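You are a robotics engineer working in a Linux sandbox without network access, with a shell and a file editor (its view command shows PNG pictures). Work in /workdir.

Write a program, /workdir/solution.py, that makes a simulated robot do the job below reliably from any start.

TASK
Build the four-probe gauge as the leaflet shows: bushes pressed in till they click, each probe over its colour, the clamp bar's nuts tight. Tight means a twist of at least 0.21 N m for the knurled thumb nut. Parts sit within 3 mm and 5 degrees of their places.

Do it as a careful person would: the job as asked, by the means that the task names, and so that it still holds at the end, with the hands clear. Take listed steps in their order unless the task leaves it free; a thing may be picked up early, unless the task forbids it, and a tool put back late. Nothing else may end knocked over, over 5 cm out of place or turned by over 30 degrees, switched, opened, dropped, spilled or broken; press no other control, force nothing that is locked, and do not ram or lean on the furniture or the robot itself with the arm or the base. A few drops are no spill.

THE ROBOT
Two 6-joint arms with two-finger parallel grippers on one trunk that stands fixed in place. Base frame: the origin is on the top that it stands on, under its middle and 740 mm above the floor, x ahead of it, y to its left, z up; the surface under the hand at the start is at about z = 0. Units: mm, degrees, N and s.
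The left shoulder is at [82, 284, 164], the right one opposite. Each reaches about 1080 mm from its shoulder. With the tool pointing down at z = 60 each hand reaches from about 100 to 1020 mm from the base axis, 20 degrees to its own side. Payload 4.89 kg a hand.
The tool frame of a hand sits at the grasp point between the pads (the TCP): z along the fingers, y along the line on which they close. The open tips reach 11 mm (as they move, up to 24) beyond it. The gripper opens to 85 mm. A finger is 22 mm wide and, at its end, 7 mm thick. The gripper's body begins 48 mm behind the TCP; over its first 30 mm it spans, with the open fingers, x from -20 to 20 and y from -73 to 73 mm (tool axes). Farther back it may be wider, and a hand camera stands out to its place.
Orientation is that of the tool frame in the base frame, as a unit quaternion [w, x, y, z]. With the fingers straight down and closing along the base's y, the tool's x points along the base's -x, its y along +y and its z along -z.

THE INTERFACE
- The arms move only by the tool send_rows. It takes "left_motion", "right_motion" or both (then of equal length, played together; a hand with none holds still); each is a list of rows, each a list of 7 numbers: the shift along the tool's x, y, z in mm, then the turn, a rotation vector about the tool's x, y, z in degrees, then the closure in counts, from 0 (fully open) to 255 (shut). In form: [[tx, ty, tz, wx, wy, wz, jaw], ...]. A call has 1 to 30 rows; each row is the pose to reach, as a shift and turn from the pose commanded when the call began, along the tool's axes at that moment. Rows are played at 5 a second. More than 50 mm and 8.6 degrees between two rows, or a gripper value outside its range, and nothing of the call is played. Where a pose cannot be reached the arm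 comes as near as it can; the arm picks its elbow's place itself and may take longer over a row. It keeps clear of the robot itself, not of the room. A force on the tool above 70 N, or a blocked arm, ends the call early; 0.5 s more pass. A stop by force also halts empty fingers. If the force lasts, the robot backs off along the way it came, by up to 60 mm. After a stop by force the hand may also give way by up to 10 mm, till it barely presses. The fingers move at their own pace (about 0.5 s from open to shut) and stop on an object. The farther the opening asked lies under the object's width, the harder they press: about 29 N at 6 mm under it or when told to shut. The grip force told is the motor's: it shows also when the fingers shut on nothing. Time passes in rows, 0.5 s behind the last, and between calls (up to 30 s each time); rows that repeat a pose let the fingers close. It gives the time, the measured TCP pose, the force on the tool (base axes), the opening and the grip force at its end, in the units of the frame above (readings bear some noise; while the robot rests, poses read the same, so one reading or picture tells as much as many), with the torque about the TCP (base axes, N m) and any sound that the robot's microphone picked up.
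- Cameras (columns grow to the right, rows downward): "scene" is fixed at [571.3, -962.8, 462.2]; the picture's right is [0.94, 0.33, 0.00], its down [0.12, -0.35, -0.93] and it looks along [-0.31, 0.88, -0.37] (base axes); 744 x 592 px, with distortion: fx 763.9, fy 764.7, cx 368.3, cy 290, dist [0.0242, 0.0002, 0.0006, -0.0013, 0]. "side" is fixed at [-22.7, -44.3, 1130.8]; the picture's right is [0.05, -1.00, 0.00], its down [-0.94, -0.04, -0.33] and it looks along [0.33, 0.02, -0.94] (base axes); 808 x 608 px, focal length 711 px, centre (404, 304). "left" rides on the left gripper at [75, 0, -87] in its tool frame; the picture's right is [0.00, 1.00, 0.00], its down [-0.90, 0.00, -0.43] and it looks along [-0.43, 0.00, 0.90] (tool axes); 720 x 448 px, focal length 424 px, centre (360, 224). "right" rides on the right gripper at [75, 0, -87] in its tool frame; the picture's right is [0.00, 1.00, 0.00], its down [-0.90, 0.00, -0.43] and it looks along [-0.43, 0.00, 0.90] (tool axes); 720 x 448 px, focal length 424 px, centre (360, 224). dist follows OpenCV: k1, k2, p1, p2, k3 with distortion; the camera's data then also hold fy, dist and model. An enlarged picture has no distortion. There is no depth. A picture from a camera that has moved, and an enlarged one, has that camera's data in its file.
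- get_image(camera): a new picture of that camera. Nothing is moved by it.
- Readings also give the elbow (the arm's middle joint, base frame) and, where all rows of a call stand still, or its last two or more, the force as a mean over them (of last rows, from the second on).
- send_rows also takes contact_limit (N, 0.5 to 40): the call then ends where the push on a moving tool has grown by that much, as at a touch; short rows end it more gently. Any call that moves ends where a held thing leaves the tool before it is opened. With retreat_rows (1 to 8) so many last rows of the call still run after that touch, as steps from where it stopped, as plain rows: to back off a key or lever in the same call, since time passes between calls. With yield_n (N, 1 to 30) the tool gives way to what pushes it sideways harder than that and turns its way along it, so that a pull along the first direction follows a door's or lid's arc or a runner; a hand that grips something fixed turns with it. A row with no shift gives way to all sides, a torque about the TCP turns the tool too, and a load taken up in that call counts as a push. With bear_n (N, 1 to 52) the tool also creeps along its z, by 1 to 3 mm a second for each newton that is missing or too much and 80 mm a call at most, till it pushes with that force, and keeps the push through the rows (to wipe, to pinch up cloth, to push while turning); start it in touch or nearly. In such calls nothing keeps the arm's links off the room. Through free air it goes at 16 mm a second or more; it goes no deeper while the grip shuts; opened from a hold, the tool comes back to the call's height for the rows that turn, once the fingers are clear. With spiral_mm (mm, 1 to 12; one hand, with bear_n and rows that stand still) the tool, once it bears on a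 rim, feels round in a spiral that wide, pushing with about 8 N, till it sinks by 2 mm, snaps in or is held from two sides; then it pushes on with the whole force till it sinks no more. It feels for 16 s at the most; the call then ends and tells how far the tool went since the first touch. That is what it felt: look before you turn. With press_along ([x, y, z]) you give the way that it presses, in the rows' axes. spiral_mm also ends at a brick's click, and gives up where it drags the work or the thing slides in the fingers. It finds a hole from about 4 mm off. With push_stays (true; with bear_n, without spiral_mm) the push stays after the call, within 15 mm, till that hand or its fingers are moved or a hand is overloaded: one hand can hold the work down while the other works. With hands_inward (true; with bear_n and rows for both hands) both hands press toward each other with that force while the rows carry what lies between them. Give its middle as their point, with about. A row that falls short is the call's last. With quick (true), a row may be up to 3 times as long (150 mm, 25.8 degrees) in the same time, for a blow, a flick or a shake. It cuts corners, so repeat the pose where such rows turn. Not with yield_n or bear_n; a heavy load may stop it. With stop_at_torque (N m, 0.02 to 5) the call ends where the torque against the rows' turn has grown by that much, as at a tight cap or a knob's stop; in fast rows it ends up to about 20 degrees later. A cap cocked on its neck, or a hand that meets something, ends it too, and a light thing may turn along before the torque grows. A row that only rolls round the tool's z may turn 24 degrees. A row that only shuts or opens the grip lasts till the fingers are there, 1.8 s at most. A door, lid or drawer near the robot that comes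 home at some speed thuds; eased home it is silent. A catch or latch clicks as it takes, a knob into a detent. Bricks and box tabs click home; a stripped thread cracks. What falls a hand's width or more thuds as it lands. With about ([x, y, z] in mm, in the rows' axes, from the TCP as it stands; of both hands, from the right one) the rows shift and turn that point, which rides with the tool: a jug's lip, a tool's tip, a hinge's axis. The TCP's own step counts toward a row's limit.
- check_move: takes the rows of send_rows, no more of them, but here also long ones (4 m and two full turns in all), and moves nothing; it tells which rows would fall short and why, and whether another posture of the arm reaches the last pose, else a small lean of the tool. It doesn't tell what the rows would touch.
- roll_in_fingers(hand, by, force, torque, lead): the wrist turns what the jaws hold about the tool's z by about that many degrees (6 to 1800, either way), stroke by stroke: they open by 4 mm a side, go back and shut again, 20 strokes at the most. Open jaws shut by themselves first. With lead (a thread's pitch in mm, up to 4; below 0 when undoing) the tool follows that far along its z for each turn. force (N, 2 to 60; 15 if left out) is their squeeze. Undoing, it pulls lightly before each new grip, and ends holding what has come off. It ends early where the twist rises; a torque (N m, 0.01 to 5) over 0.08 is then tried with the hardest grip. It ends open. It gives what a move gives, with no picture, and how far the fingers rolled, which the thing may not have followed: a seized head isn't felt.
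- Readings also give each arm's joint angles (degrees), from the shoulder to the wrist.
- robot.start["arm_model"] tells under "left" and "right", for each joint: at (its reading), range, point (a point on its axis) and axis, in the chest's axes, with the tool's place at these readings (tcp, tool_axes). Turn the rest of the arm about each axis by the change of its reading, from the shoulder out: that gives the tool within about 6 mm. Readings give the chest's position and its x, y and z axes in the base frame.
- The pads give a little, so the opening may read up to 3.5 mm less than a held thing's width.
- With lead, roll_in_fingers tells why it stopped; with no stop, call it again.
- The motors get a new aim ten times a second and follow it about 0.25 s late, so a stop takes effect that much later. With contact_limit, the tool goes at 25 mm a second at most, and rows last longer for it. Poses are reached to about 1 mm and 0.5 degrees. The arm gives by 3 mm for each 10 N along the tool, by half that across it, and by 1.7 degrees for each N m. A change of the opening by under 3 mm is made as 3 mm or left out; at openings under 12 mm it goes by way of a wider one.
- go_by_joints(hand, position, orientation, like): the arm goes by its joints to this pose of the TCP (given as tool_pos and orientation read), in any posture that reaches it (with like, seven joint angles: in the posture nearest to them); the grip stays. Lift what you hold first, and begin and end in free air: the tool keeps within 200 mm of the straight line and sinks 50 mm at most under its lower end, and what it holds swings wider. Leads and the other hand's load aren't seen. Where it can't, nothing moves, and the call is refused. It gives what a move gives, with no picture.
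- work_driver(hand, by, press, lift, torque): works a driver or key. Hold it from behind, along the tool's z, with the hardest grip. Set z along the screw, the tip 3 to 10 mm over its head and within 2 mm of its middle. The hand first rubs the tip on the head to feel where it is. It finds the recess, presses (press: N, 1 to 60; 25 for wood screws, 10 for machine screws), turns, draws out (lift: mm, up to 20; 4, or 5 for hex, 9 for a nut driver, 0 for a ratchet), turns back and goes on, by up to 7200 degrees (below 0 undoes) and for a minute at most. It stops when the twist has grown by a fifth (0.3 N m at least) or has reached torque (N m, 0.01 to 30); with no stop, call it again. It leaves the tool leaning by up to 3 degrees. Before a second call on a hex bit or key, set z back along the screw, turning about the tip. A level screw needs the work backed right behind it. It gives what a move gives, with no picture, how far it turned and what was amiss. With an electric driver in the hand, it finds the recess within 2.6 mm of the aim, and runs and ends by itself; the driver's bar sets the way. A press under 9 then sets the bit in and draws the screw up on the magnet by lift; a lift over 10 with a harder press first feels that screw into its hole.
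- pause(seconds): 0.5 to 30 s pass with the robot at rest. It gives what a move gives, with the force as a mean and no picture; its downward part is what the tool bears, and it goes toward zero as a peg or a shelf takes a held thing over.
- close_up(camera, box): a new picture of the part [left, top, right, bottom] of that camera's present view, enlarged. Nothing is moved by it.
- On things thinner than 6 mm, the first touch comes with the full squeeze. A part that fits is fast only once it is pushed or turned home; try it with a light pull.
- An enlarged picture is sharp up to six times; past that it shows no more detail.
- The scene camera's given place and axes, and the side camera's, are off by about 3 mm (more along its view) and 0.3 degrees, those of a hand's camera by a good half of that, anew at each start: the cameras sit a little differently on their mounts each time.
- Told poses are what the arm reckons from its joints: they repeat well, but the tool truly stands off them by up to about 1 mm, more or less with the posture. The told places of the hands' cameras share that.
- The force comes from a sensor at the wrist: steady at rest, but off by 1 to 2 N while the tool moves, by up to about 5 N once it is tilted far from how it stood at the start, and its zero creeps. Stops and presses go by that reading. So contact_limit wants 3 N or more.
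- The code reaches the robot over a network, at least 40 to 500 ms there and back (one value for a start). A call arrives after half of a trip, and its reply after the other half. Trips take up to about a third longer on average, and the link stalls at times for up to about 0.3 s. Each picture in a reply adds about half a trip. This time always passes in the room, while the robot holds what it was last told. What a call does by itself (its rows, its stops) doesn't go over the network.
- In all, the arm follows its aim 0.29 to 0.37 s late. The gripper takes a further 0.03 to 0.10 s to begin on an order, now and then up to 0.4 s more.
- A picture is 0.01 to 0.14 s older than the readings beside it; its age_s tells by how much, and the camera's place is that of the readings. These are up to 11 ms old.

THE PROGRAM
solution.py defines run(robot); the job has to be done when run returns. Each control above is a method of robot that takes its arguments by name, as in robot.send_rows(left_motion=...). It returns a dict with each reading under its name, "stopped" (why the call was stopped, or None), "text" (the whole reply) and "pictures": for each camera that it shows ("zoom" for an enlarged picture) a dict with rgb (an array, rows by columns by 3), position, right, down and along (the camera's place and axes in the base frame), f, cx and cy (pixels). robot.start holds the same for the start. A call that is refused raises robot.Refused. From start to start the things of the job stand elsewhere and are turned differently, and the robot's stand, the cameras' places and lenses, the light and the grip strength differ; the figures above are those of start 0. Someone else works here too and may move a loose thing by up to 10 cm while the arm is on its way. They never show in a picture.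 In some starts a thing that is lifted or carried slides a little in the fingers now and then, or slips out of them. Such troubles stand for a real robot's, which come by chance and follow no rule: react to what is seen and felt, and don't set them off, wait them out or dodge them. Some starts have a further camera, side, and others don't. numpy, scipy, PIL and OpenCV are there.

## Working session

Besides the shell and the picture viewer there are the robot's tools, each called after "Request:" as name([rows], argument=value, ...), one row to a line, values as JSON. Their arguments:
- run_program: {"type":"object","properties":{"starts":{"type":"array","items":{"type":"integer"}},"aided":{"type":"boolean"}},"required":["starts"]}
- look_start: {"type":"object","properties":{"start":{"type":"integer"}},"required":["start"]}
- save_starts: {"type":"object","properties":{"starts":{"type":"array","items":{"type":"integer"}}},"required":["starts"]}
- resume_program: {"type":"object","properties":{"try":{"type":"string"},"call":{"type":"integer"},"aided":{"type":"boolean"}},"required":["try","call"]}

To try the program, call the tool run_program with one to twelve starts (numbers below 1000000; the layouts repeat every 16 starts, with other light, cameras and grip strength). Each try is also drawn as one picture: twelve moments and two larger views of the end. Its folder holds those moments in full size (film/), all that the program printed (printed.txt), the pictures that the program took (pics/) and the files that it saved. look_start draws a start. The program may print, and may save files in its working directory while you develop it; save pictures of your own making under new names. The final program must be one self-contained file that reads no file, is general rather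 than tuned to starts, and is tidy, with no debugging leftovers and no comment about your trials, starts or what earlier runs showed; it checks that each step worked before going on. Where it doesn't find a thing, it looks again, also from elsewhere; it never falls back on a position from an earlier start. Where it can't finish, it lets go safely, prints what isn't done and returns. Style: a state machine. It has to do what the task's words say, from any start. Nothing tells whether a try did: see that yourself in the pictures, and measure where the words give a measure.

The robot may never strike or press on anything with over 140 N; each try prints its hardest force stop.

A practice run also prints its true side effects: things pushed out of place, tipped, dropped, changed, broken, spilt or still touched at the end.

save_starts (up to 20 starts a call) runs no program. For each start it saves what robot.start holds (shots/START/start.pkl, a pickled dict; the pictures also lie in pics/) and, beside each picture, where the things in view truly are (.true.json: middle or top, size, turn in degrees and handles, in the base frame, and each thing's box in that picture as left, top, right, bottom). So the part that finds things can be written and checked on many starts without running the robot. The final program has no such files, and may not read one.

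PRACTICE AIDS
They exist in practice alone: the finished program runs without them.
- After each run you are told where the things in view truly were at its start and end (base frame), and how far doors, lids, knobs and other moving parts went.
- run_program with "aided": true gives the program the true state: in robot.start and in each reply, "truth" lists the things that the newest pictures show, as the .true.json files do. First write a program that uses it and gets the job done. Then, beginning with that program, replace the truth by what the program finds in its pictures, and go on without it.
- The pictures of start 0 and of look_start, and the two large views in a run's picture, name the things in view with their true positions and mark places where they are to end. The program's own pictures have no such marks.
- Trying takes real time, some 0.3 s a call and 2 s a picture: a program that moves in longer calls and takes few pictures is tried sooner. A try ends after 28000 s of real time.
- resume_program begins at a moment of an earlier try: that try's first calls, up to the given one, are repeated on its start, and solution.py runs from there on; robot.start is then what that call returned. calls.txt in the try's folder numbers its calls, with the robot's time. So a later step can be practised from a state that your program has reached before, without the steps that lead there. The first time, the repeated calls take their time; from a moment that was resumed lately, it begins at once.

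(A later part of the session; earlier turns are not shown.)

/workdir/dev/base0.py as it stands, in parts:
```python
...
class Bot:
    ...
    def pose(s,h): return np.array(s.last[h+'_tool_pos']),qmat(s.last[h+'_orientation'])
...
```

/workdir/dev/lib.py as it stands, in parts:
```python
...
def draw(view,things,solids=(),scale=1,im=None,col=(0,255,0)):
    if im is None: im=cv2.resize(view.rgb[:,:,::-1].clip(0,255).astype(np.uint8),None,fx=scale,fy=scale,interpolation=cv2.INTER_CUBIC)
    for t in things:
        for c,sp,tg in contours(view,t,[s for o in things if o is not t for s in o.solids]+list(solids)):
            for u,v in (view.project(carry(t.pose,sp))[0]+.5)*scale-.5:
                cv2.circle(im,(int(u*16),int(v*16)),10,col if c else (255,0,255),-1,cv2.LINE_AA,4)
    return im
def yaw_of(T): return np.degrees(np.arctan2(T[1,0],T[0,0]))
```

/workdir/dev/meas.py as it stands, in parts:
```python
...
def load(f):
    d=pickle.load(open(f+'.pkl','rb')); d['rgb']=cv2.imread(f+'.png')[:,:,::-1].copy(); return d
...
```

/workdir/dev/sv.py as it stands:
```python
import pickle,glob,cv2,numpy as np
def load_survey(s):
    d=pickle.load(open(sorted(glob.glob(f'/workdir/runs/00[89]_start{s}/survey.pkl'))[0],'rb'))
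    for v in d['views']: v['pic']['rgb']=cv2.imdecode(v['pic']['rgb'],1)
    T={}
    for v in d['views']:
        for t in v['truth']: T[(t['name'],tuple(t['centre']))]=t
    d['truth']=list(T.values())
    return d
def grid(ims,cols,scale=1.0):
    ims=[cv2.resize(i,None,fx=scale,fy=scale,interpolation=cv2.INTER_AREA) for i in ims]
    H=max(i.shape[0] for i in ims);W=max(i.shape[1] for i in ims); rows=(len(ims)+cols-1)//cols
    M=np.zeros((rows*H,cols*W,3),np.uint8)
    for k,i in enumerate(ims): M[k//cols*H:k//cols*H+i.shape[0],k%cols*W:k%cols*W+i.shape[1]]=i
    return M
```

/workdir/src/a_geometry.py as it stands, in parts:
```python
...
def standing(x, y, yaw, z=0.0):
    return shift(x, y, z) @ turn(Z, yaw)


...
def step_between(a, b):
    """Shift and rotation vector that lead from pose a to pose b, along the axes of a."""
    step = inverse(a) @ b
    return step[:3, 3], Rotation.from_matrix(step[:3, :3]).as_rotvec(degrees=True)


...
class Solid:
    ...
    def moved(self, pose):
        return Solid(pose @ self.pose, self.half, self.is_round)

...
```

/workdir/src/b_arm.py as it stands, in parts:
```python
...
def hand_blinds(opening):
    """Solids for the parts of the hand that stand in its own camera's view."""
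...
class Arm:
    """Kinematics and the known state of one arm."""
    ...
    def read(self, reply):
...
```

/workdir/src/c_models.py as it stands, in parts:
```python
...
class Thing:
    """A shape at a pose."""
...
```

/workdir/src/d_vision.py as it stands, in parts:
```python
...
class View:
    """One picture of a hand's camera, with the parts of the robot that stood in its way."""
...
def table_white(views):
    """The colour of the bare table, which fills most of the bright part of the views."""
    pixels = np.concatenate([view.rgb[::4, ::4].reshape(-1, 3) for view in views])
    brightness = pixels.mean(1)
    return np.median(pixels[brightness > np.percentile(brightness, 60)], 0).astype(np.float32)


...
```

```bash
cd /workdir; cat > dev/t3.py <<'E'
exec(open('/workdir/dev/lib.py').read())
st=pickle.load(open('shots/12/start.pkl','rb'))
def old_view(f,arm):
    d=pickle.load(open(f+'.pkl','rb')); d['rgb']=cv2.imread(f+'.png')[:,:,::-1].copy(); arm.read(d['read'])
    v=View(d,arm,[b.moved(arm.pose) for b in hand_blinds(arm.opening)]); v.tool=arm.pose; v.opening=arm.opening; v.extra=d['extra']; return v
if __name__=='__main__':
  for h in('left','right'):
    a=Arm(h,st); V=[old_view(f'runs/006_start12/{h}_v{k}{z}',a) for k in range(9) for z in('','z')]
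    a.white=table_white(V)
    print(h,[(np.round(v.eye).astype(int).tolist(),round(yaw_of(v.tool))) for v in V[::2]])
    for sel in (range(18),range(0,18,2),range(1,18,2),(0,2,4,6),(8,10,12),(0,6,14,16)):
        a.mount_error=np.eye(4); th=Thing(FRAME,standing(258,-31,-90))
        q=fit(th,[V[k] for k in sel],[],ON_TABLE,(6,3,1.5,1),0.35,(2,2,2.5,.2,.2,.2))
        print(' ',th.at,round(yaw_of(th.pose),2),round(q,2),*step_between(np.eye(4),a.mount_error))
    a.mount_error=np.eye(4); th=Thing(FRAME,standing(258,-31,-90)); fit(th,V,[],ON_TABLE,(6,3,1.5,1),0.35,(2,2,2.5,.2,.2,.2))
    for v in V:
        t=Thing(FRAME,th.pose.copy()); q=fit(t,[v],[],(2,2,2,0,0,1),(1.5,1),0.01); print('   ',t.at-th.at,round(yaw_of(t.pose)-yaw_of(th.pose),2),round(q,2),end=';')
    print()
    for k in range(4): pass
    cv2.imwrite(f'v/m{int(h=="right")}.png',grid([draw(V[k],[th])[::-1,::-1] for k in (2,3,8,9,14,15)],2,1))
E
python3 dev/t3.py
```

```text
left [([236, -32, 295], -180), ([87, -32, 216], 180), ([129, -33, 347], -180), ([247, 26, 288], 100), ([230, 123, 230], 100), ([255, -33, 326], -180), ([248, -90, 288], -100), ([230, -187, 229], -100), ([273, -114, 278], -60)]
  [256.66 -31.32   0.49] -90.0 0.76 [-1.88 -0.04 -3.11] [-0.1   0.02 -0.04]
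  [256.58 -31.31   0.38] -90.01 0.71 [-1.7  -0.18 -3.06] [-0.1  -0.   -0.04]
  [256.71 -31.34   0.44] -90.02 0.83 [-1.91  0.02 -3.04] [-0.1   0.02 -0.02]
  [256.64 -31.53   0.12] -90.0 0.65 [-2.07 -0.18 -2.81] [-0.11  0.06 -0.04]
  [256.67 -31.35   0.29] -90.11 0.77 [-1.62 -0.2  -2.94] [-0.11 -0.04  0.05]
  [256.57 -31.24   0.32] -89.98 0.77 [-1.74 -0.15 -2.8 ] [-0.05  0.01 -0.07]
    [-0.08 -0.    0.22] 0.02 0.83;    [-0.06  0.14  0.08] 0.03 0.92;    [ 0.12 -0.04 -0.3 ] -0.04 0.5;    [ 0.6  -0.11 -0.67] -0.05 0.65;    [ 0.14 -0.13 -0.75] -0.04 0.52;    [-0.    0.17 -0.21] -0.01 0.6;    [ 0.03 -0.31  0.08] 0.0 0.74;    [ 0.06  0.01 -0.1 ] -0.01 0.88;    [ 0.19 -0.4  -0.34] 0.0 0.64;    [ 0.21 -0.05 -0.36] -0.02 0.77;    [-0.13  0.04 -0.09] 0.01 0.83;    [-0.12 -0.19  0.02] 0.01 0.93;    [0.05 0.2  0.21] -0.01 0.77;    [ 0.03 -0.15  0.2 ] -0.01 0.92;    [0.13 0.19 0.19] -0.01 0.74;    [ 0.11 -0.28  0.36] -0.05 0.8;    [-0.13  0.24  0.43] 0.0 0.76;    [-0.15 -0.14  0.38] 0.05 0.84;
right [([235, -31, 293], -180), ([87, -32, 213], -180), ([127, -32, 344], -180), ([246, -89, 286], -100), ([229, -186, 228], -100), ([254, -31, 324], -180), ([246, 27, 286], 100), ([228, 124, 228], 100), ([274, 40, 282], 55)]
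  [256.27 -30.6   -0.79] -89.98 0.77 [-0.41 -0.87  0.6 ] [-0.16  0.11 -0.08]
  [256.23 -30.58  -0.58] -90.03 0.73 [-0.28 -0.72  0.42] [-0.13  0.08 -0.03]
  [256.3  -30.61  -0.77] -89.98 0.83 [-0.39 -0.79  0.56] [-0.16  0.11 -0.08]
  [256.02 -30.4   -0.74] -90.07 0.67 [ 0.44 -0.82  0.48] [-0.11 -0.03 -0.02]
  [256.32 -30.6   -0.21] -89.99 0.8 [-0.3  -0.48  0.19] [-0.13  0.09 -0.06]
  [256.26 -30.49  -0.24] -90.13 0.79 [-0.16 -0.6   0.07] [-0.08  0.03  0.07]
    [0.11 0.11 0.22] -0.01 0.85;    [ 0.16  0.1  -0.02] -0.02 0.96;    [ 0.06 -0.06 -0.28] -0.02 0.5;    [ 0.33 -0.25 -0.66] -0.05 0.69;    [ 0.06 -0.05 -0.22] 0.02 0.52;    [-0.   -0.16 -0.05] 0.01 0.61;    [-0.06  0.47  0.36] -0.01 0.78;    [-0.04  0.15  0.16] 0.01 0.92;    [0.09 0.07 0.05] 0.0 0.71;    [ 0.04 -0.37  0.19] 0.01 0.73;    [-0.11  0.04  0.14] 0.01 0.87;    [-0.11  0.05  0.1 ] -0.01 0.95;    [-0.05  0.13  0.19] 0.01 0.8;    [-0.02  0.3  -0.03] 0.02 0.92;    [ 0.02 -0.32 -0.06] 0.02 0.71;    [-0.   -0.06 -0.12] 0.03 0.78;    [ 0.07 -0.28  0.09] 0.0 0.78;    [-0.01 -0.21 -0.21] -0.03 0.81;
```

View /workdir/v/m0.png

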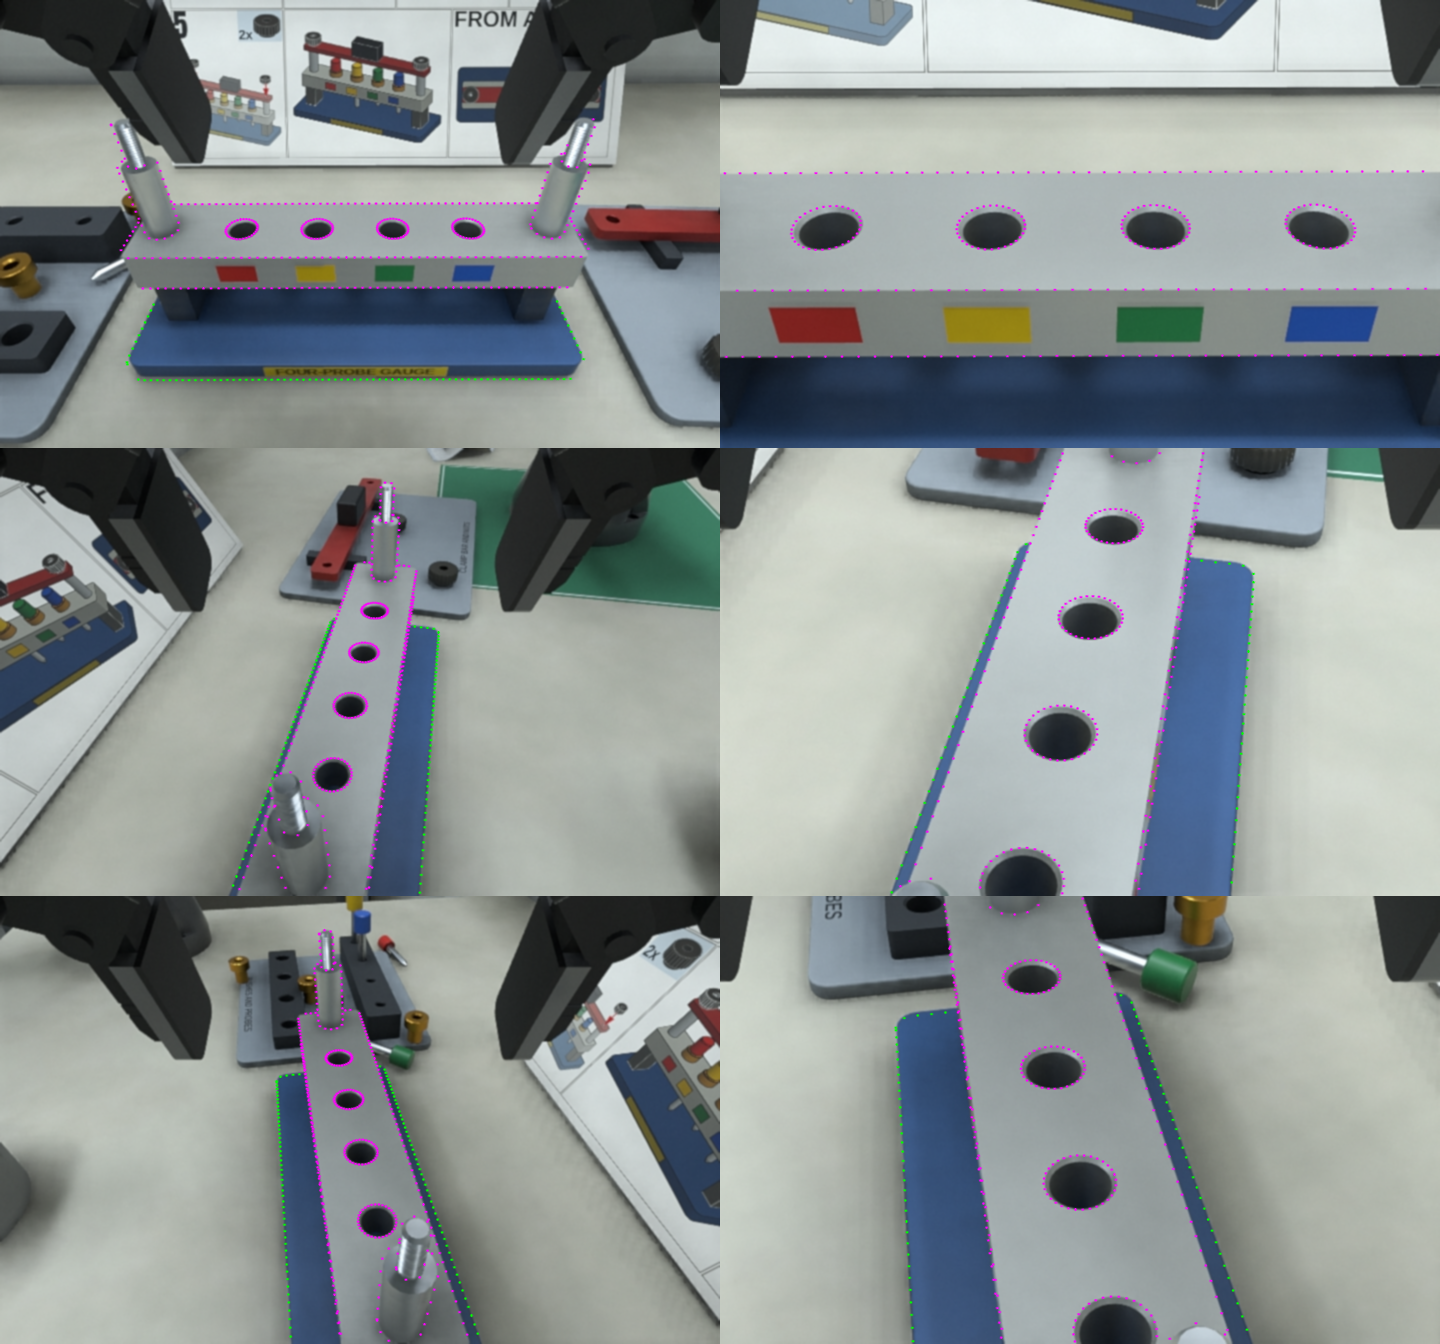

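```bash
cd /workdir; ls -la . src dev runs | head -80; cat src/a_geometry.py
```

```text
.:
total 56
drwxr-xr-x  9 agent agent  4096 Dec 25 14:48 .
drwxr-xr-x 22 root  root   4096 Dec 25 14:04 ..
drwxr-xr-x  2 agent agent  4096 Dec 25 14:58 dev
drwxr-xr-x  2 agent agent  4096 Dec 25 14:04 pics
drwxr-xr-x 24 agent agent  4096 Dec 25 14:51 runs
drwxr-xr-x 18 agent agent  4096 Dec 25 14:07 shots
-rw-r--r--  1 agent agent 19209 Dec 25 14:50 solution.py
drwxr-xr-x  2 agent agent  4096 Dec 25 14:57 src
drwxr-xr-x  3 agent agent  4096 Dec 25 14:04 start0
drwxr-xr-x  3 agent agent  4096 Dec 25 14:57 v

dev:
total 52
drwxr-xr-x 2 agent agent 4096 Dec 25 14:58 .
drwxr-xr-x 9 agent agent 4096 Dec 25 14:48 ..
-rw-r--r-- 1 agent agent 2770 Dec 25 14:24 base0.py
-rw-r--r-- 1 agent agent 2809 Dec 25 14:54 colors.py
-rw-r--r-- 1 agent agent 3950 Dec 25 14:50 exp_motion.py
-rw-r--r-- 1 agent agent  834 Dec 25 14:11 kin0.py
-rw-r--r-- 1 agent agent 1340 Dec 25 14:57 lib.py
-rw-r--r-- 1 agent agent 1552 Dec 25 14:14 meas.py
-rw-r--r-- 1 agent agent  724 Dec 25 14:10 mont.py
-rw-r--r-- 1 agent agent  735 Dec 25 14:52 sv.py
-rw-r--r-- 1 agent agent  912 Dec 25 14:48 t1.py
-rw-r--r-- 1 agent agent  683 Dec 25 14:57 t2.py
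-rw-r--r-- 1 agent agent 1434 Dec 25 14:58 t3.py

runs:
total 96
drwxr-xr-x 24 agent agent 4096 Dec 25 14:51 .
drwxr-xr-x  9 agent agent 4096 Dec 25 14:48 ..
drwxr-xr-x  4 agent agent 4096 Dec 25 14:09 002_start0
drwxr-xr-x  4 agent agent 4096 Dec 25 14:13 003_start13
drwxr-xr-x  4 agent agent 4096 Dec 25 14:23 004_start9
drwxr-xr-x  4 agent agent 4096 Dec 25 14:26 005_start13
drwxr-xr-x  4 agent agent 4096 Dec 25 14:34 006_start12
drwxr-xr-x  4 agent agent 4096 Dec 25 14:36 007_start12
drwxr-xr-x  4 agent agent 4096 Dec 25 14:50 008_start0
drwxr-xr-x  4 agent agent 4096 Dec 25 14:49 008_start1
drwxr-xr-x  4 agent agent 4096 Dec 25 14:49 008_start2
drwxr-xr-x  4 agent agent 4096 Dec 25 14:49 008_start3
drwxr-xr-x  4 agent agent 4096 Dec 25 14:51 009_start10
drwxr-xr-x  4 agent agent 4096 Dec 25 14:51 009_start11
drwxr-xr-x  4 agent agent 4096 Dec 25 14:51 009_start12
drwxr-xr-x  4 agent agent 4096 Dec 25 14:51 009_start13
drwxr-xr-x  4 agent agent 4096 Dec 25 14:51 009_start14
drwxr-xr-x  4 agent agent 4096 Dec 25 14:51 009_start15
drwxr-xr-x  4 agent agent 4096 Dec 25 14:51 009_start4
drwxr-xr-x  4 agent agent 4096 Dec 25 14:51 009_start5
drwxr-xr-x  4 agent agent 4096 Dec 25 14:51 009_start6
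drwxr-xr-x  4 agent agent 4096 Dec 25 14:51 009_start7
drwxr-xr-x  4 agent agent 4096 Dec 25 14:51 009_start8
drwxr-xr-x  4 agent agent 4096 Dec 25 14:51 009_start9

src:
total 56
drwxr-xr-x 2 agent agent  4096 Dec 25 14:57 .
drwxr-xr-x 9 agent agent  4096 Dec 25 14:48 ..
-rw-r--r-- 1 agent agent  6470 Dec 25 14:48 a_geometry.py
-rw-r--r-- 1 agent agent  8778 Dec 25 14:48 b_arm.py
-rw-r--r-- 1 agent agent  6639 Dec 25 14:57 c_models.py
-rw-r--r-- 1 agent agent 18912 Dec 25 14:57 d_vision.py
"""Builds the four-probe gauge: four bushes, four probes, the clamp bar and its two nuts.

Everything is found in the pictures of the hand cameras by fitting models of the things to them.
Grasps and paths are checked against those models. The job itself is the state machine `Job`.
Lengths are in mm, angles in degrees, forces in N; a pose is a 4 x 4 matrix in the base frame.
"""
import itertools

import cv2
import numpy as np
from scipy.spatial.transform import Rotation

X, Y, Z = np.eye(3)


class Trouble(Exception):
    """A step did not work out; the state machine decides how to go on."""


# --------------------------------------------------------------------------------------------
# Poses and solids
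# --------------------------------------------------------------------------------------------

def unit(v):
    v = np.asarray(v, float)
    return v / np.maximum(np.linalg.norm(v, axis=-1, keepdims=True), 1e-9)


def angle_between(a, b):
    return np.degrees(np.arccos(np.clip(np.sum(unit(a) * unit(b), -1), -1, 1)))


def heading(azimuth, tilt=90.0):
    """The unit vector that leans from the vertical by tilt, toward the azimuth."""
    a, t = np.radians(azimuth), np.radians(tilt)
    return np.array([np.sin(t) * np.cos(a), np.sin(t) * np.sin(a), np.cos(t)])


def shift(x, y, z):
    pose = np.eye(4)
    pose[:3, 3] = x, y, z
    return pose


def turn(axis, degrees=1.0):
    pose = np.eye(4)
    pose[:3, :3] = Rotation.from_rotvec(np.asarray(axis, float) * degrees, degrees=True).as_matrix()
    return pose


def standing(x, y, yaw, z=0.0):
    return shift(x, y, z) @ turn(Z, yaw)


def pointing(origin, axis, side=None):
    """The pose at origin whose z lies along axis and whose y lies as near to side as it can."""
    z = unit(axis)
    if side is None:
        side = Y if abs(z[1]) < 0.9 else X
    x = unit(np.cross(side, z))
    pose = shift(*origin)
    pose[:3, :3] = np.column_stack([x, np.cross(z, x), z])
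    return pose


def inverse(pose):
    return np.linalg.inv(pose)


def carry(pose, points):
    """Points given in the frame of a pose (or of each of many), in the frame outside it."""
    points = np.asarray(points, float)
    if points.ndim == 1:
        return pose[..., :3, :3] @ points + pose[..., :3, 3]
    return points @ np.swapaxes(pose[..., :3, :3], -1, -2) + pose[..., None, :3, 3]


def step_between(a, b):
    """Shift and rotation vector that lead from pose a to pose b, along the axes of a."""
    step = inverse(a) @ b
    return step[:3, 3], Rotation.from_matrix(step[:3, :3]).as_rotvec(degrees=True)


def line_between(a, b, mm, degrees=4.0):
    """Evenly spaced poses after a, up to b."""
    along, about = step_between(a, b)
    count = int(np.ceil(max(np.linalg.norm(along) / mm, np.linalg.norm(about) / degrees, 1)))
    return np.array([a @ shift(*along * k / count) @ turn(about, k / count)
                     for k in range(1, count + 1)])


class Solid:
    """A box, or a cylinder round its z, given by the pose of its middle and its half sizes."""

    def __init__(self, pose, half, is_round=False):
        self.pose, self.half, self.is_round = pose, np.asarray(half, float), is_round

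    def moved(self, pose):
        return Solid(pose @ self.pose, self.half, self.is_round)

    def local(self, points):
        return (points - self.pose[:3, 3]) @ self.pose[:3, :3]

    def distance(self, points):
        """Signed distance of points from the surface."""
        p = self.local(points)
        if self.is_round:
            parts = [np.hypot(p[..., 0], p[..., 1]) - self.half[0], np.abs(p[..., 2]) - self.half[2]]
        else:
            parts = [np.abs(p[..., k]) - self.half[k] for k in range(3)]
        outside = np.sqrt(sum(np.maximum(part, 0) ** 2 for part in parts))
        return outside + np.minimum(np.maximum.reduce(parts), 0)

    def entry(self, origin, points, grow=0.0):
        """Where rays from origin enter the solid, as a share of the way to points; else inf."""
        o, half = self.local(origin), self.half + grow
        d = self.local(points) - o
        d = np.where(np.abs(d) < 1e-9, 1e-9, d)
        first, last = np.zeros(d.shape[:-1]), np.full(d.shape[:-1], np.inf)
        for k in (2,) if self.is_round else (0, 1, 2):
            a, b = (-half[k] - o[k]) / d[..., k], (half[k] - o[k]) / d[..., k]
            first, last = np.maximum(first, np.minimum(a, b)), np.minimum(last, np.maximum(a, b))
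        if self.is_round:
            a = d[..., 0] ** 2 + d[..., 1] ** 2
            b = d[..., 0] * o[0] + d[..., 1] * o[1]
            root = np.sqrt(np.maximum(b * b - a * (o[0] ** 2 + o[1] ** 2 - half[0] ** 2), 0))
            first, last = np.maximum(first, (-b - root) / a), np.minimum(last, (-b + root) / a)
        return np.where(first < last, first, np.inf)


def block(x0, x1, y0, y1, z0, z1):
    return Solid(shift((x0 + x1) / 2, (y0 + y1) / 2, (z0 + z1) / 2),
                 (abs(x1 - x0) / 2, abs(y1 - y0) / 2, abs(z1 - z0) / 2))


def post(x, y, radius, z0, z1):
    return Solid(shift(x, y, (z0 + z1) / 2), (radius, radius, abs(z1 - z0) / 2), True)


def rod(a, b, radius):
    a, b = np.asarray(a, float), np.asarray(b, float)
    return Solid(pointing((a + b) / 2, b - a), (radius, radius, np.linalg.norm(b - a) / 2), True)


def clearance(solids, points, radii=0.0, enough=40.0):
    """Least gap between the solids and spheres (the last axis but one), up to enough."""
    flat = points.reshape(-1, 3)
    middle = (flat.min(0) + flat.max(0)) / 2
    reach = np.linalg.norm(flat.max(0) - middle) + np.max(radii) + enough
    gap = np.full(points.shape[:-2], float(enough))
    for solid in solids:
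        if solid.distance(middle) < reach:
            gap = np.minimum(gap, (solid.distance(points) - radii).min(-1))
    return gap


def hidden(solids, eye, points, grow=0.0):
    """Which of the points lie behind one of the solids, seen from the eye."""
    result = np.zeros(points.shape[:-1], bool)
    if result.size:
        ways = points.reshape(-1, 3) - eye
        middle = unit(unit(ways).mean(0))
        spread = np.radians(angle_between(ways, middle).max())
        for solid in solids:
            way, size = solid.pose[:3, 3] - eye, np.linalg.norm(solid.half) + 2 * abs(grow)
            far = np.linalg.norm(way)
            if far <= size or np.arccos(np.clip(way @ middle / far, -1, 1)) < spread + np.arcsin(size / far):
                result |= solid.entry(eye, points, grow) < 1
    return result
```

```bash
cd /workdir; cat src/b_arm.py; cat src/c_models.py
```

```text
# --------------------------------------------------------------------------------------------
# The robot's body
# --------------------------------------------------------------------------------------------

UPPER_ARM, FOREARM, WRIST_SIDE, WRIST_LINK, WRIST_TO_TCP = 425.0, 392.0, 134.0, 100.0, 242.0
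FULL_OPENING = 85.0
PAD_HALF_WIDTH, PAD_LENGTH = 11.0, 37.5
CAMERA_MOUNT = pointing((75, 0, -87), (-0.43, 0, 0.903), (-0.903, 0, -0.43))
FINGERS_DOWN = turn(Y, 180)

TABLE = block(-600, 1200, -1500, 1500, -200, 0)
TRUNK = [post(0, 0, 50, 0, 80), block(-60, 95, -30, 30, 70, 115), rod((-10, 0, 110), (-220, 0, 900), 35)]
WALL_AND_SHELF = [block(645, 900, -1500, 1500, 0, 1500), block(385, 900, -1500, 1500, 650, 1500),
                  block(0, 330, -1500, 1500, 0, 100).moved(shift(385, 0, 660) @ turn(Y, 28))]


def tip_reach(opening):
    """How far the finger tips stand out beyond the TCP."""
    return np.sqrt(57.15 ** 2 - (opening / 2 - 5.1) ** 2) - 32.95


def finger_points(opening):
    """Points on the skin of both fingers, in the tool frame."""
    profile = ((0, 7.5), (3, 8.7), (6, 10.6), (9, 13), (15, 13), (22, 13), (29, 13), (36, 14))
    return np.array([(x, side * (opening / 2 + out), tip_reach(opening) - height)
                     for side in (-1, 1) for height, thickness in profile for out in (0, thickness)
                     for x in np.linspace(-PAD_HALF_WIDTH, PAD_HALF_WIDTH, 5)])


def hand_spheres(opening):
    """Middles and radii of spheres that cover the hand behind its fingers, in the tool frame."""
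    g, top = opening / 2, tip_reach(opening) - PAD_LENGTH
    links = [(g + 6, top - 14, 15), (g + 18, top - 15, 15), (g / 2 + 34, top / 2 - 42, 20),
             (g / 2 + 12, top / 2 - 42, 20), (52, -72, 22), (20, -72, 24)]
    balls = [(0, side * y, z, r) for side in (-1, 1) for y, z, r in links]
    balls += [(0, 0, z, 41) for z in (-110, -135, -160, -185)]
    balls += [(84, 0, -97, 24), (58, 0, -112, 16), (-44, 0, -108, 20), (-44, 0, -90, 20)]
    balls = np.array(balls, float)
    return balls[:, :3], balls[:, 3]


def hand_cover(opening):
    """The fingers' points and the hand's spheres together."""
    tips, (middles, radii) = finger_points(opening), hand_spheres(opening)
    return np.vstack([tips, middles]), np.r_[np.zeros(len(tips)), radii]


def hand_blinds(opening):
    """Solids for the parts of the hand that stand in its own camera's view."""
    g, tip = opening / 2, tip_reach(opening)
    blinds = [block(-38, 38, -45, 45, -200, -72)]
    for s in (-1, 1):
        blinds += [block(-11, 11, s * g, s * (g + 7.5), tip - 39, tip),
                   block(-8, 8, s * (g + 6), s * (g + 14), tip - 39, tip - 2),
                   block(-20, 20, s * (g - 6), s * (g + 34), -75, tip - 38)]
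    return blinds


class Arm:
    """Kinematics and the known state of one arm."""

    # Each link runs between two joints of the skeleton and is covered by so many spheres.
    LINKS = ((0, 1, 66, 3), (1, 2, 62, 4), (3, 4, 54, 9), (5, 6, 60, 4), (7, 8, 44, 10),
             (9, 10, 42, 5), (11, 12, 42, 4), (13, 14, 42, 4))
    RADII = np.concatenate([[radius] * count for _, _, radius, count in LINKS]).astype(float)
    ROOT, FORE, WRIST = slice(0, 16), slice(20, 28), slice(30, None)

    def __init__(self, name, start):
        model = start["arm_model"][name]
        self.name, self.side = name, 1.0 if name == "left" else -1.0
        self.shoulder = np.add(model["point"][0], start["chest position"])
        self.limits = np.array(model["range"], float)[[0, 1, 3, 4, 5, 6]] + [6, -6]
        self.limits[1, 0], self.limits[4] = -50, (22, 158)
        self.read(start)
        self.commanded, self.jaw = self.pose, FULL_OPENING
        self.mount_error = np.eye(4)
        self.white = None

    def read(self, reply):
        w, x, y, z = reply[self.name + "_orientation"]
        self.pose = shift(*reply[self.name + "_tool_pos"])
        self.pose[:3, :3] = Rotation.from_quat([x, y, z, w]).as_matrix()
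        self.angles = np.array(reply[self.name + "_joint angles"], float)[[0, 1, 3, 4, 5, 6]]
        self.opening = reply[self.name + "_finger_gap"]
        self.squeeze = reply[self.name + "_finger_force"]
        self.force = np.array(reply[self.name + "_wrist_force"], float)

    def solve(self, poses):
        """Joint angles for tool poses; NaN where the arm cannot take the pose."""
        s, z = self.side, poses[..., :3, 2]
        wrist = poses[..., :3, 3] - WRIST_TO_TCP * z - self.shoulder
        with np.errstate(invalid="ignore"):
            swing = np.arctan2(wrist[..., 1], wrist[..., 0]) + s * np.arcsin(
                WRIST_SIDE / np.hypot(wrist[..., 0], wrist[..., 1]))
            ahead = np.stack([np.cos(swing), np.sin(swing), 0 * swing], -1)
            across = np.cross(Z, ahead)
            link = unit(np.cross(z, across))
            end = wrist - WRIST_LINK * link
            out, up = np.sum(end * ahead, -1), end[..., 2]
            far = np.hypot(out, up)
            elbow = np.pi - np.arccos((UPPER_ARM ** 2 + FOREARM ** 2 - far ** 2) / (2 * UPPER_ARM * FOREARM))
            lift = np.arctan2(out, up) - np.arccos(
                (UPPER_ARM ** 2 + far ** 2 - FOREARM ** 2) / (2 * UPPER_ARM * far))
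            bend = lift + elbow + np.arctan2(link[..., 2], np.sum(link * ahead, -1))
            twist = np.arccos(-s * np.sum(z * across, -1))
            roll = s * np.arctan2(-np.sum(poses[..., :3, 1] * link, -1), -np.sum(poses[..., :3, 0] * link, -1))
            angles = np.degrees(np.stack([-s * swing, lift, elbow, bend, twist, roll], -1))
            angles[..., 3] = (angles[..., 3] + 80) % 360 - 80
            within = np.all((angles > self.limits[:, 0]) & (angles < self.limits[:, 1]), -1)
        return np.where(within[..., None], angles, np.nan)

    def skeleton(self, angles):
        """The tool's pose and the ends of the links for joint angles."""
        s, (swing, lift, elbow, bend, twist, roll) = self.side, np.moveaxis(np.radians(angles)[..., None], -2, 0)
        ahead = np.cos(swing) * X - s * np.sin(swing) * Y
        across = np.cross(Z, ahead)
        inward = -s * across
        knee = self.shoulder + UPPER_ARM * (np.sin(lift) * ahead + np.cos(lift) * Z)
        end = knee + FOREARM * (np.sin(lift + elbow) * ahead + np.cos(lift + elbow) * Z)
        link = np.cos(bend - lift - elbow) * ahead + np.sin(bend - lift - elbow) * Z
        wrist = end + WRIST_SIDE * inward + WRIST_LINK * link
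        z = np.cos(twist) * inward + np.sin(twist) * np.cross(across, link)
        x = -np.cos(roll) * link + np.sin(s * roll) * np.cross(z, link)
        pose = np.zeros(x.shape[:-1] + (4, 4))
        pose[..., :3, :] = np.stack([x, np.cross(z, x), z, wrist + WRIST_TO_TCP * z], -1)
        pose[..., 3, 3] = 1
        root = self.shoulder + 0 * x
        joints = [root - 120 * Z, root + 10 * Z, root + 150 * inward, root + 138 * inward, knee + 138 * inward,
                  knee + 150 * inward, knee + 10 * inward, knee + 7 * inward, end + 7 * inward,
                  end - 15 * inward, end + WRIST_SIDE * inward, wrist - 122 * link, wrist,
                  wrist - 20 * z, wrist + 80 * z]
        return pose, joints

    def spheres(self, angles):
        """The tool's pose and the middles of the spheres that cover the links."""
        pose, joints = self.skeleton(angles)
        middles = [joints[a] + share * (joints[b] - joints[a])
                   for a, b, _, count in self.LINKS for share in np.linspace(0, 1, count)]
        return pose, np.stack(middles, -2)

    def solids(self):
        """The arm and its hand as they stand now."""
        _, joints = self.skeleton(self.angles)
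        solids = []
        for a, b, radius, _ in self.LINKS:
            beyond = 0.9 * radius * unit(joints[b] - joints[a])
            solids.append(rod(joints[a] - beyond, joints[b] + beyond, radius))
        hand = [block(-22, 22, -75, 75, -100, 24), block(-58, 104, -40, 40, -200, -78)]
        return solids + [solid.moved(self.pose) for solid in hand]

    def room(self, angles, solids):
        """Least gap between the links and the solids, or between the hand and the arm itself."""
        pose, middles = self.spheres(angles)
        gap = clearance(solids, middles[..., 8:, :], self.RADII[8:])
        hand, hand_radii = hand_spheres(FULL_OPENING / 2)
        hand = carry(pose, hand)
        for near, near_radii, far in ((hand, hand_radii, self.ROOT), (hand, hand_radii, self.FORE),
                                      (middles[..., self.WRIST, :], self.RADII[self.WRIST], self.ROOT)):
            apart = np.linalg.norm(near[..., :, None, :] - middles[..., None, far, :], axis=-1)
            gap = np.minimum(gap, (apart - near_radii[:, None] - self.RADII[far]).min((-1, -2)))
        return gap


# --------------------------------------------------------------------------------------------
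# Models of the things
# --------------------------------------------------------------------------------------------

BASE_TOP, BEAM_TOP, POST_TOP, BAR_TOP, STUD_TOP = 12.0, 72.0, 112.0, 120.0, 134.0
HOLES, STUDS = (-60.0, -20.0, 20.0, 60.0), (-102.0, 102.0)
BOARD_TOP, BUSH_HEAD, THREAD_PITCH = 8.0, 9.0, 1.25
PROBE_LENGTHS = {"red": 62.0, "yellow": 80.0, "green": 68.0, "blue": 74.0}


def circle(x, y, radius, z, count=32):
    a = np.linspace(0, 2 * np.pi, count + 1)
    return np.column_stack([x + radius * np.cos(a), y + radius * np.sin(a), z + 0 * a])


def lathe(x, y, *rings):
    """Points on rings, each given as (radius, z), round an upright axis."""
    return np.vstack([circle(x, y, radius, z)[1:] for radius, z in rings])


def segment(a, b):
    return np.linspace(a, b, int(np.linalg.norm(np.subtract(b, a)) / 4) + 2)


def sides(x0, x1, y0, y1, z, corner=4.0):
    """The four sides of a level rectangle, without its corners."""
    return ([segment((x0 + corner, y, z), (x1 - corner, y, z)) for y in (y0, y1)]
            + [segment((x, y0 + corner, z), (x, y1 - corner, z)) for x in (x0, x1)])


def slab(half_x, half_y, z0, z1, corner):
    """Points that span a level slab with rounded corners."""
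    return np.vstack([lathe(sx * (half_x - corner), sy * (half_y - corner), (corner, z0), (corner, z1))
                      for sx in (-1, 1) for sy in (-1, 1)])


class Shape:
    """What a thing is made of and what shows of it, in its own frame.

    bodies are (colour, points): convex pieces whose outlines show. edges are lines that show.
    marks are (colour, z, rectangles with weights): a coarse top view by which to find the thing.
    """

    def __init__(self, solids, bodies=(), edges=(), marks=()):
        self.solids, self.bodies, self.edges, self.marks = list(solids), list(bodies), list(edges), marks

    def joined(self, other, pose):
        return Shape(self.solids + [solid.moved(pose) for solid in other.solids],
                     self.bodies + [(colour, carry(pose, points)) for colour, points in other.bodies],
                     self.edges + [carry(pose, edge) for edge in other.edges], self.marks)


class Part(Shape):
    """A small turned part. Its z runs from the tip to the head, its origin is mid-head.

    sections are (radius, z0, z1), the head first; a bore shows as a ring on an end face.
    """

    def __init__(self, kind, colour, sections, bodies, bores=()):
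        super().__init__([post(0, 0, *section) for section in sections], bodies,
                         [circle(0, 0, radius, z) for radius, z in bores])
        self.kind, self.colour, self.sections = kind, colour, sections
        self.tip, self.top = sections[-1][1], sections[0][2]
        self.skin = np.vstack([circle(0, 0, radius, z, 12)[1:] for radius, z0, z1 in sections
                               for z in np.linspace(z0, z1, int((z1 - z0) / 7) + 2)])


def probe_shape(colour):
    tip = 9 - PROBE_LENGTHS[colour]
    return Part("probe", colour, [(9, -9, 9), (4, tip, -9)],
                [(colour, lathe(0, 0, (8.2, -9), (9, -8.2), (9, 8), (8, 9))),
                 (None, lathe(0, 0, (1.5, tip), (4, tip + 6), (4, -9)))])


BUSH = Part("bush", "brass", [(11, -4.5, 4.5), (7, -20.5, -4.5)],
            [("brass", lathe(0, 0, (11, -4.5), (11, 3.9), (10.4, 4.5))),
             ("brass", lathe(0, 0, (6, -20.5), (7, -19.5), (7, -4.5)))])
NUT = Part("nut", "black", [(14, -7.5, 7.5)],
           [("black", lathe(0, 0, (13.3, -7.5), (13.9, -6.8), (13.9, 6.8), (13.3, 7.5)))],
           bores=[(4.3, -7.5), (4.3, 7.5)])
PROBES = {colour: probe_shape(colour) for colour in PROBE_LENGTHS}

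BAR = Shape([block(-116, 116, -13, 13, 0, 8), block(-25, 25, -11, 11, 8, 34)],
            [("red", slab(116, 13, 0, 8, 4))], [circle(x, 0, 4.6, 8) for x in STUDS],
            [("red", 28, [(-1, -128, 128, -25, 25), (2, -116, -30, -13, 13), (2, 30, 116, -13, 13)])])

FRAME = Shape(
    [block(-125, 125, -45, 45, 0, BASE_TOP), block(-117, 117, -22, 22, 50, BEAM_TOP)]
    + [block(x - 11, x + 11, -18, 18, BASE_TOP, 50) for x in (-100, 100)]
    + [post(x, 0, 8.5, BEAM_TOP, POST_TOP) for x in STUDS] + [post(x, 0, 4, POST_TOP, STUD_TOP) for x in STUDS],
    [("base", slab(125, 45, 0, BASE_TOP, 6))]
    + [(None, lathe(x, 0, (8.5, BEAM_TOP), (8.5, POST_TOP))) for x in STUDS]
    + [(None, lathe(x, 0, (4, POST_TOP), (4, STUD_TOP - 1), (3, STUD_TOP))) for x in STUDS],
    sides(-117, 117, -22, 22, BEAM_TOP) + sides(-117, 117, -22, 22, 50)
    + [circle(x, 0, 8.3, BEAM_TOP) for x in HOLES],
    [("base", BASE_TOP, [(-1, -140, 140, -60, 60), (1, -125, 125, -45, 45),
                         (2, -125, 125, -45, -20), (2, -125, 125, 20, 45)])])

BUSH_BOARD = Shape(
    [block(-105, 105, -90, 90, 0, BOARD_TOP), block(-92, 92, 29, 61, BOARD_TOP, 34),
     block(-92, 92, -56, -24, BOARD_TOP, 22)],
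    [("board", slab(105, 90, 0, BOARD_TOP, 8))],
    sides(-92, 92, 29, 61, 34) + sides(-92, 92, -56, -24, 22)
    + [circle(x, 45, 4.8, 34, 12) for x in (-72, -24, 24, 72)]
    + [circle(x, -40, 7.5, 22, 16) for x in (-72, -24, 24, 72)],
    [("board", BOARD_TOP, [(-0.3, -120, 120, -105, 105), (0.6, -105, 105, -90, 90)]),
     ("dark", 34, [(-1, -102, 102, 14, 76), (3, -92, 92, 29, 61)]),
     ("dark", 22, [(-1, -102, 102, -71, -9), (3, -92, 92, -56, -24)])])

BAR_BOARD = Shape(
    [block(-125, 125, -90, 90, 0, BOARD_TOP)] + [block(x - 6, x + 6, 15, 75, BOARD_TOP, 20) for x in (-70, 70)],
    [("board", slab(125, 90, 0, BOARD_TOP, 8))],
    sides(-76, -64, 15, 75, 20, 1) + sides(64, 76, 15, 75, 20, 1),
    [("board", BOARD_TOP, [(-1, -140, 140, -105, 105), (2, -125, 125, -90, 90)]),
     ("dark", 20, [(8, -76, -64, 15, 75), (8, 64, 76, 15, 75), (-2, -85, 85, -90, 0)])])

LEAFLET_FACE = shift(0, -96, 0) @ turn(X, 62)
LEAFLET = Shape(
    [block(-210, 210, 0, 300, -120, 3).moved(LEAFLET_FACE)], [],
    [carry(LEAFLET_FACE, edge) for edge in sides(-210, 210, 0, 300, 2)],
    [("line", 3, [(-1, -250, 250, -116, -92), (3, -210, 210, -100, -92)]),
     ("line", 50, [(-0.15, -250, 250, -90, -40), (0.3, -210, 210, -90, -40)])])


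class Thing:
    """A shape at a pose."""

    def __init__(self, shape, pose):
        self.shape, self.pose = shape, pose

    @property
    def at(self):
        return self.pose[:3, 3]

    @property
    def axis(self):
        return self.pose[:3, 2]

    @property
    def solids(self):
        return [solid.moved(self.pose) for solid in self.shape.solids]


def solids_of(things):
    return [solid for thing in things for solid in thing.solids]
```

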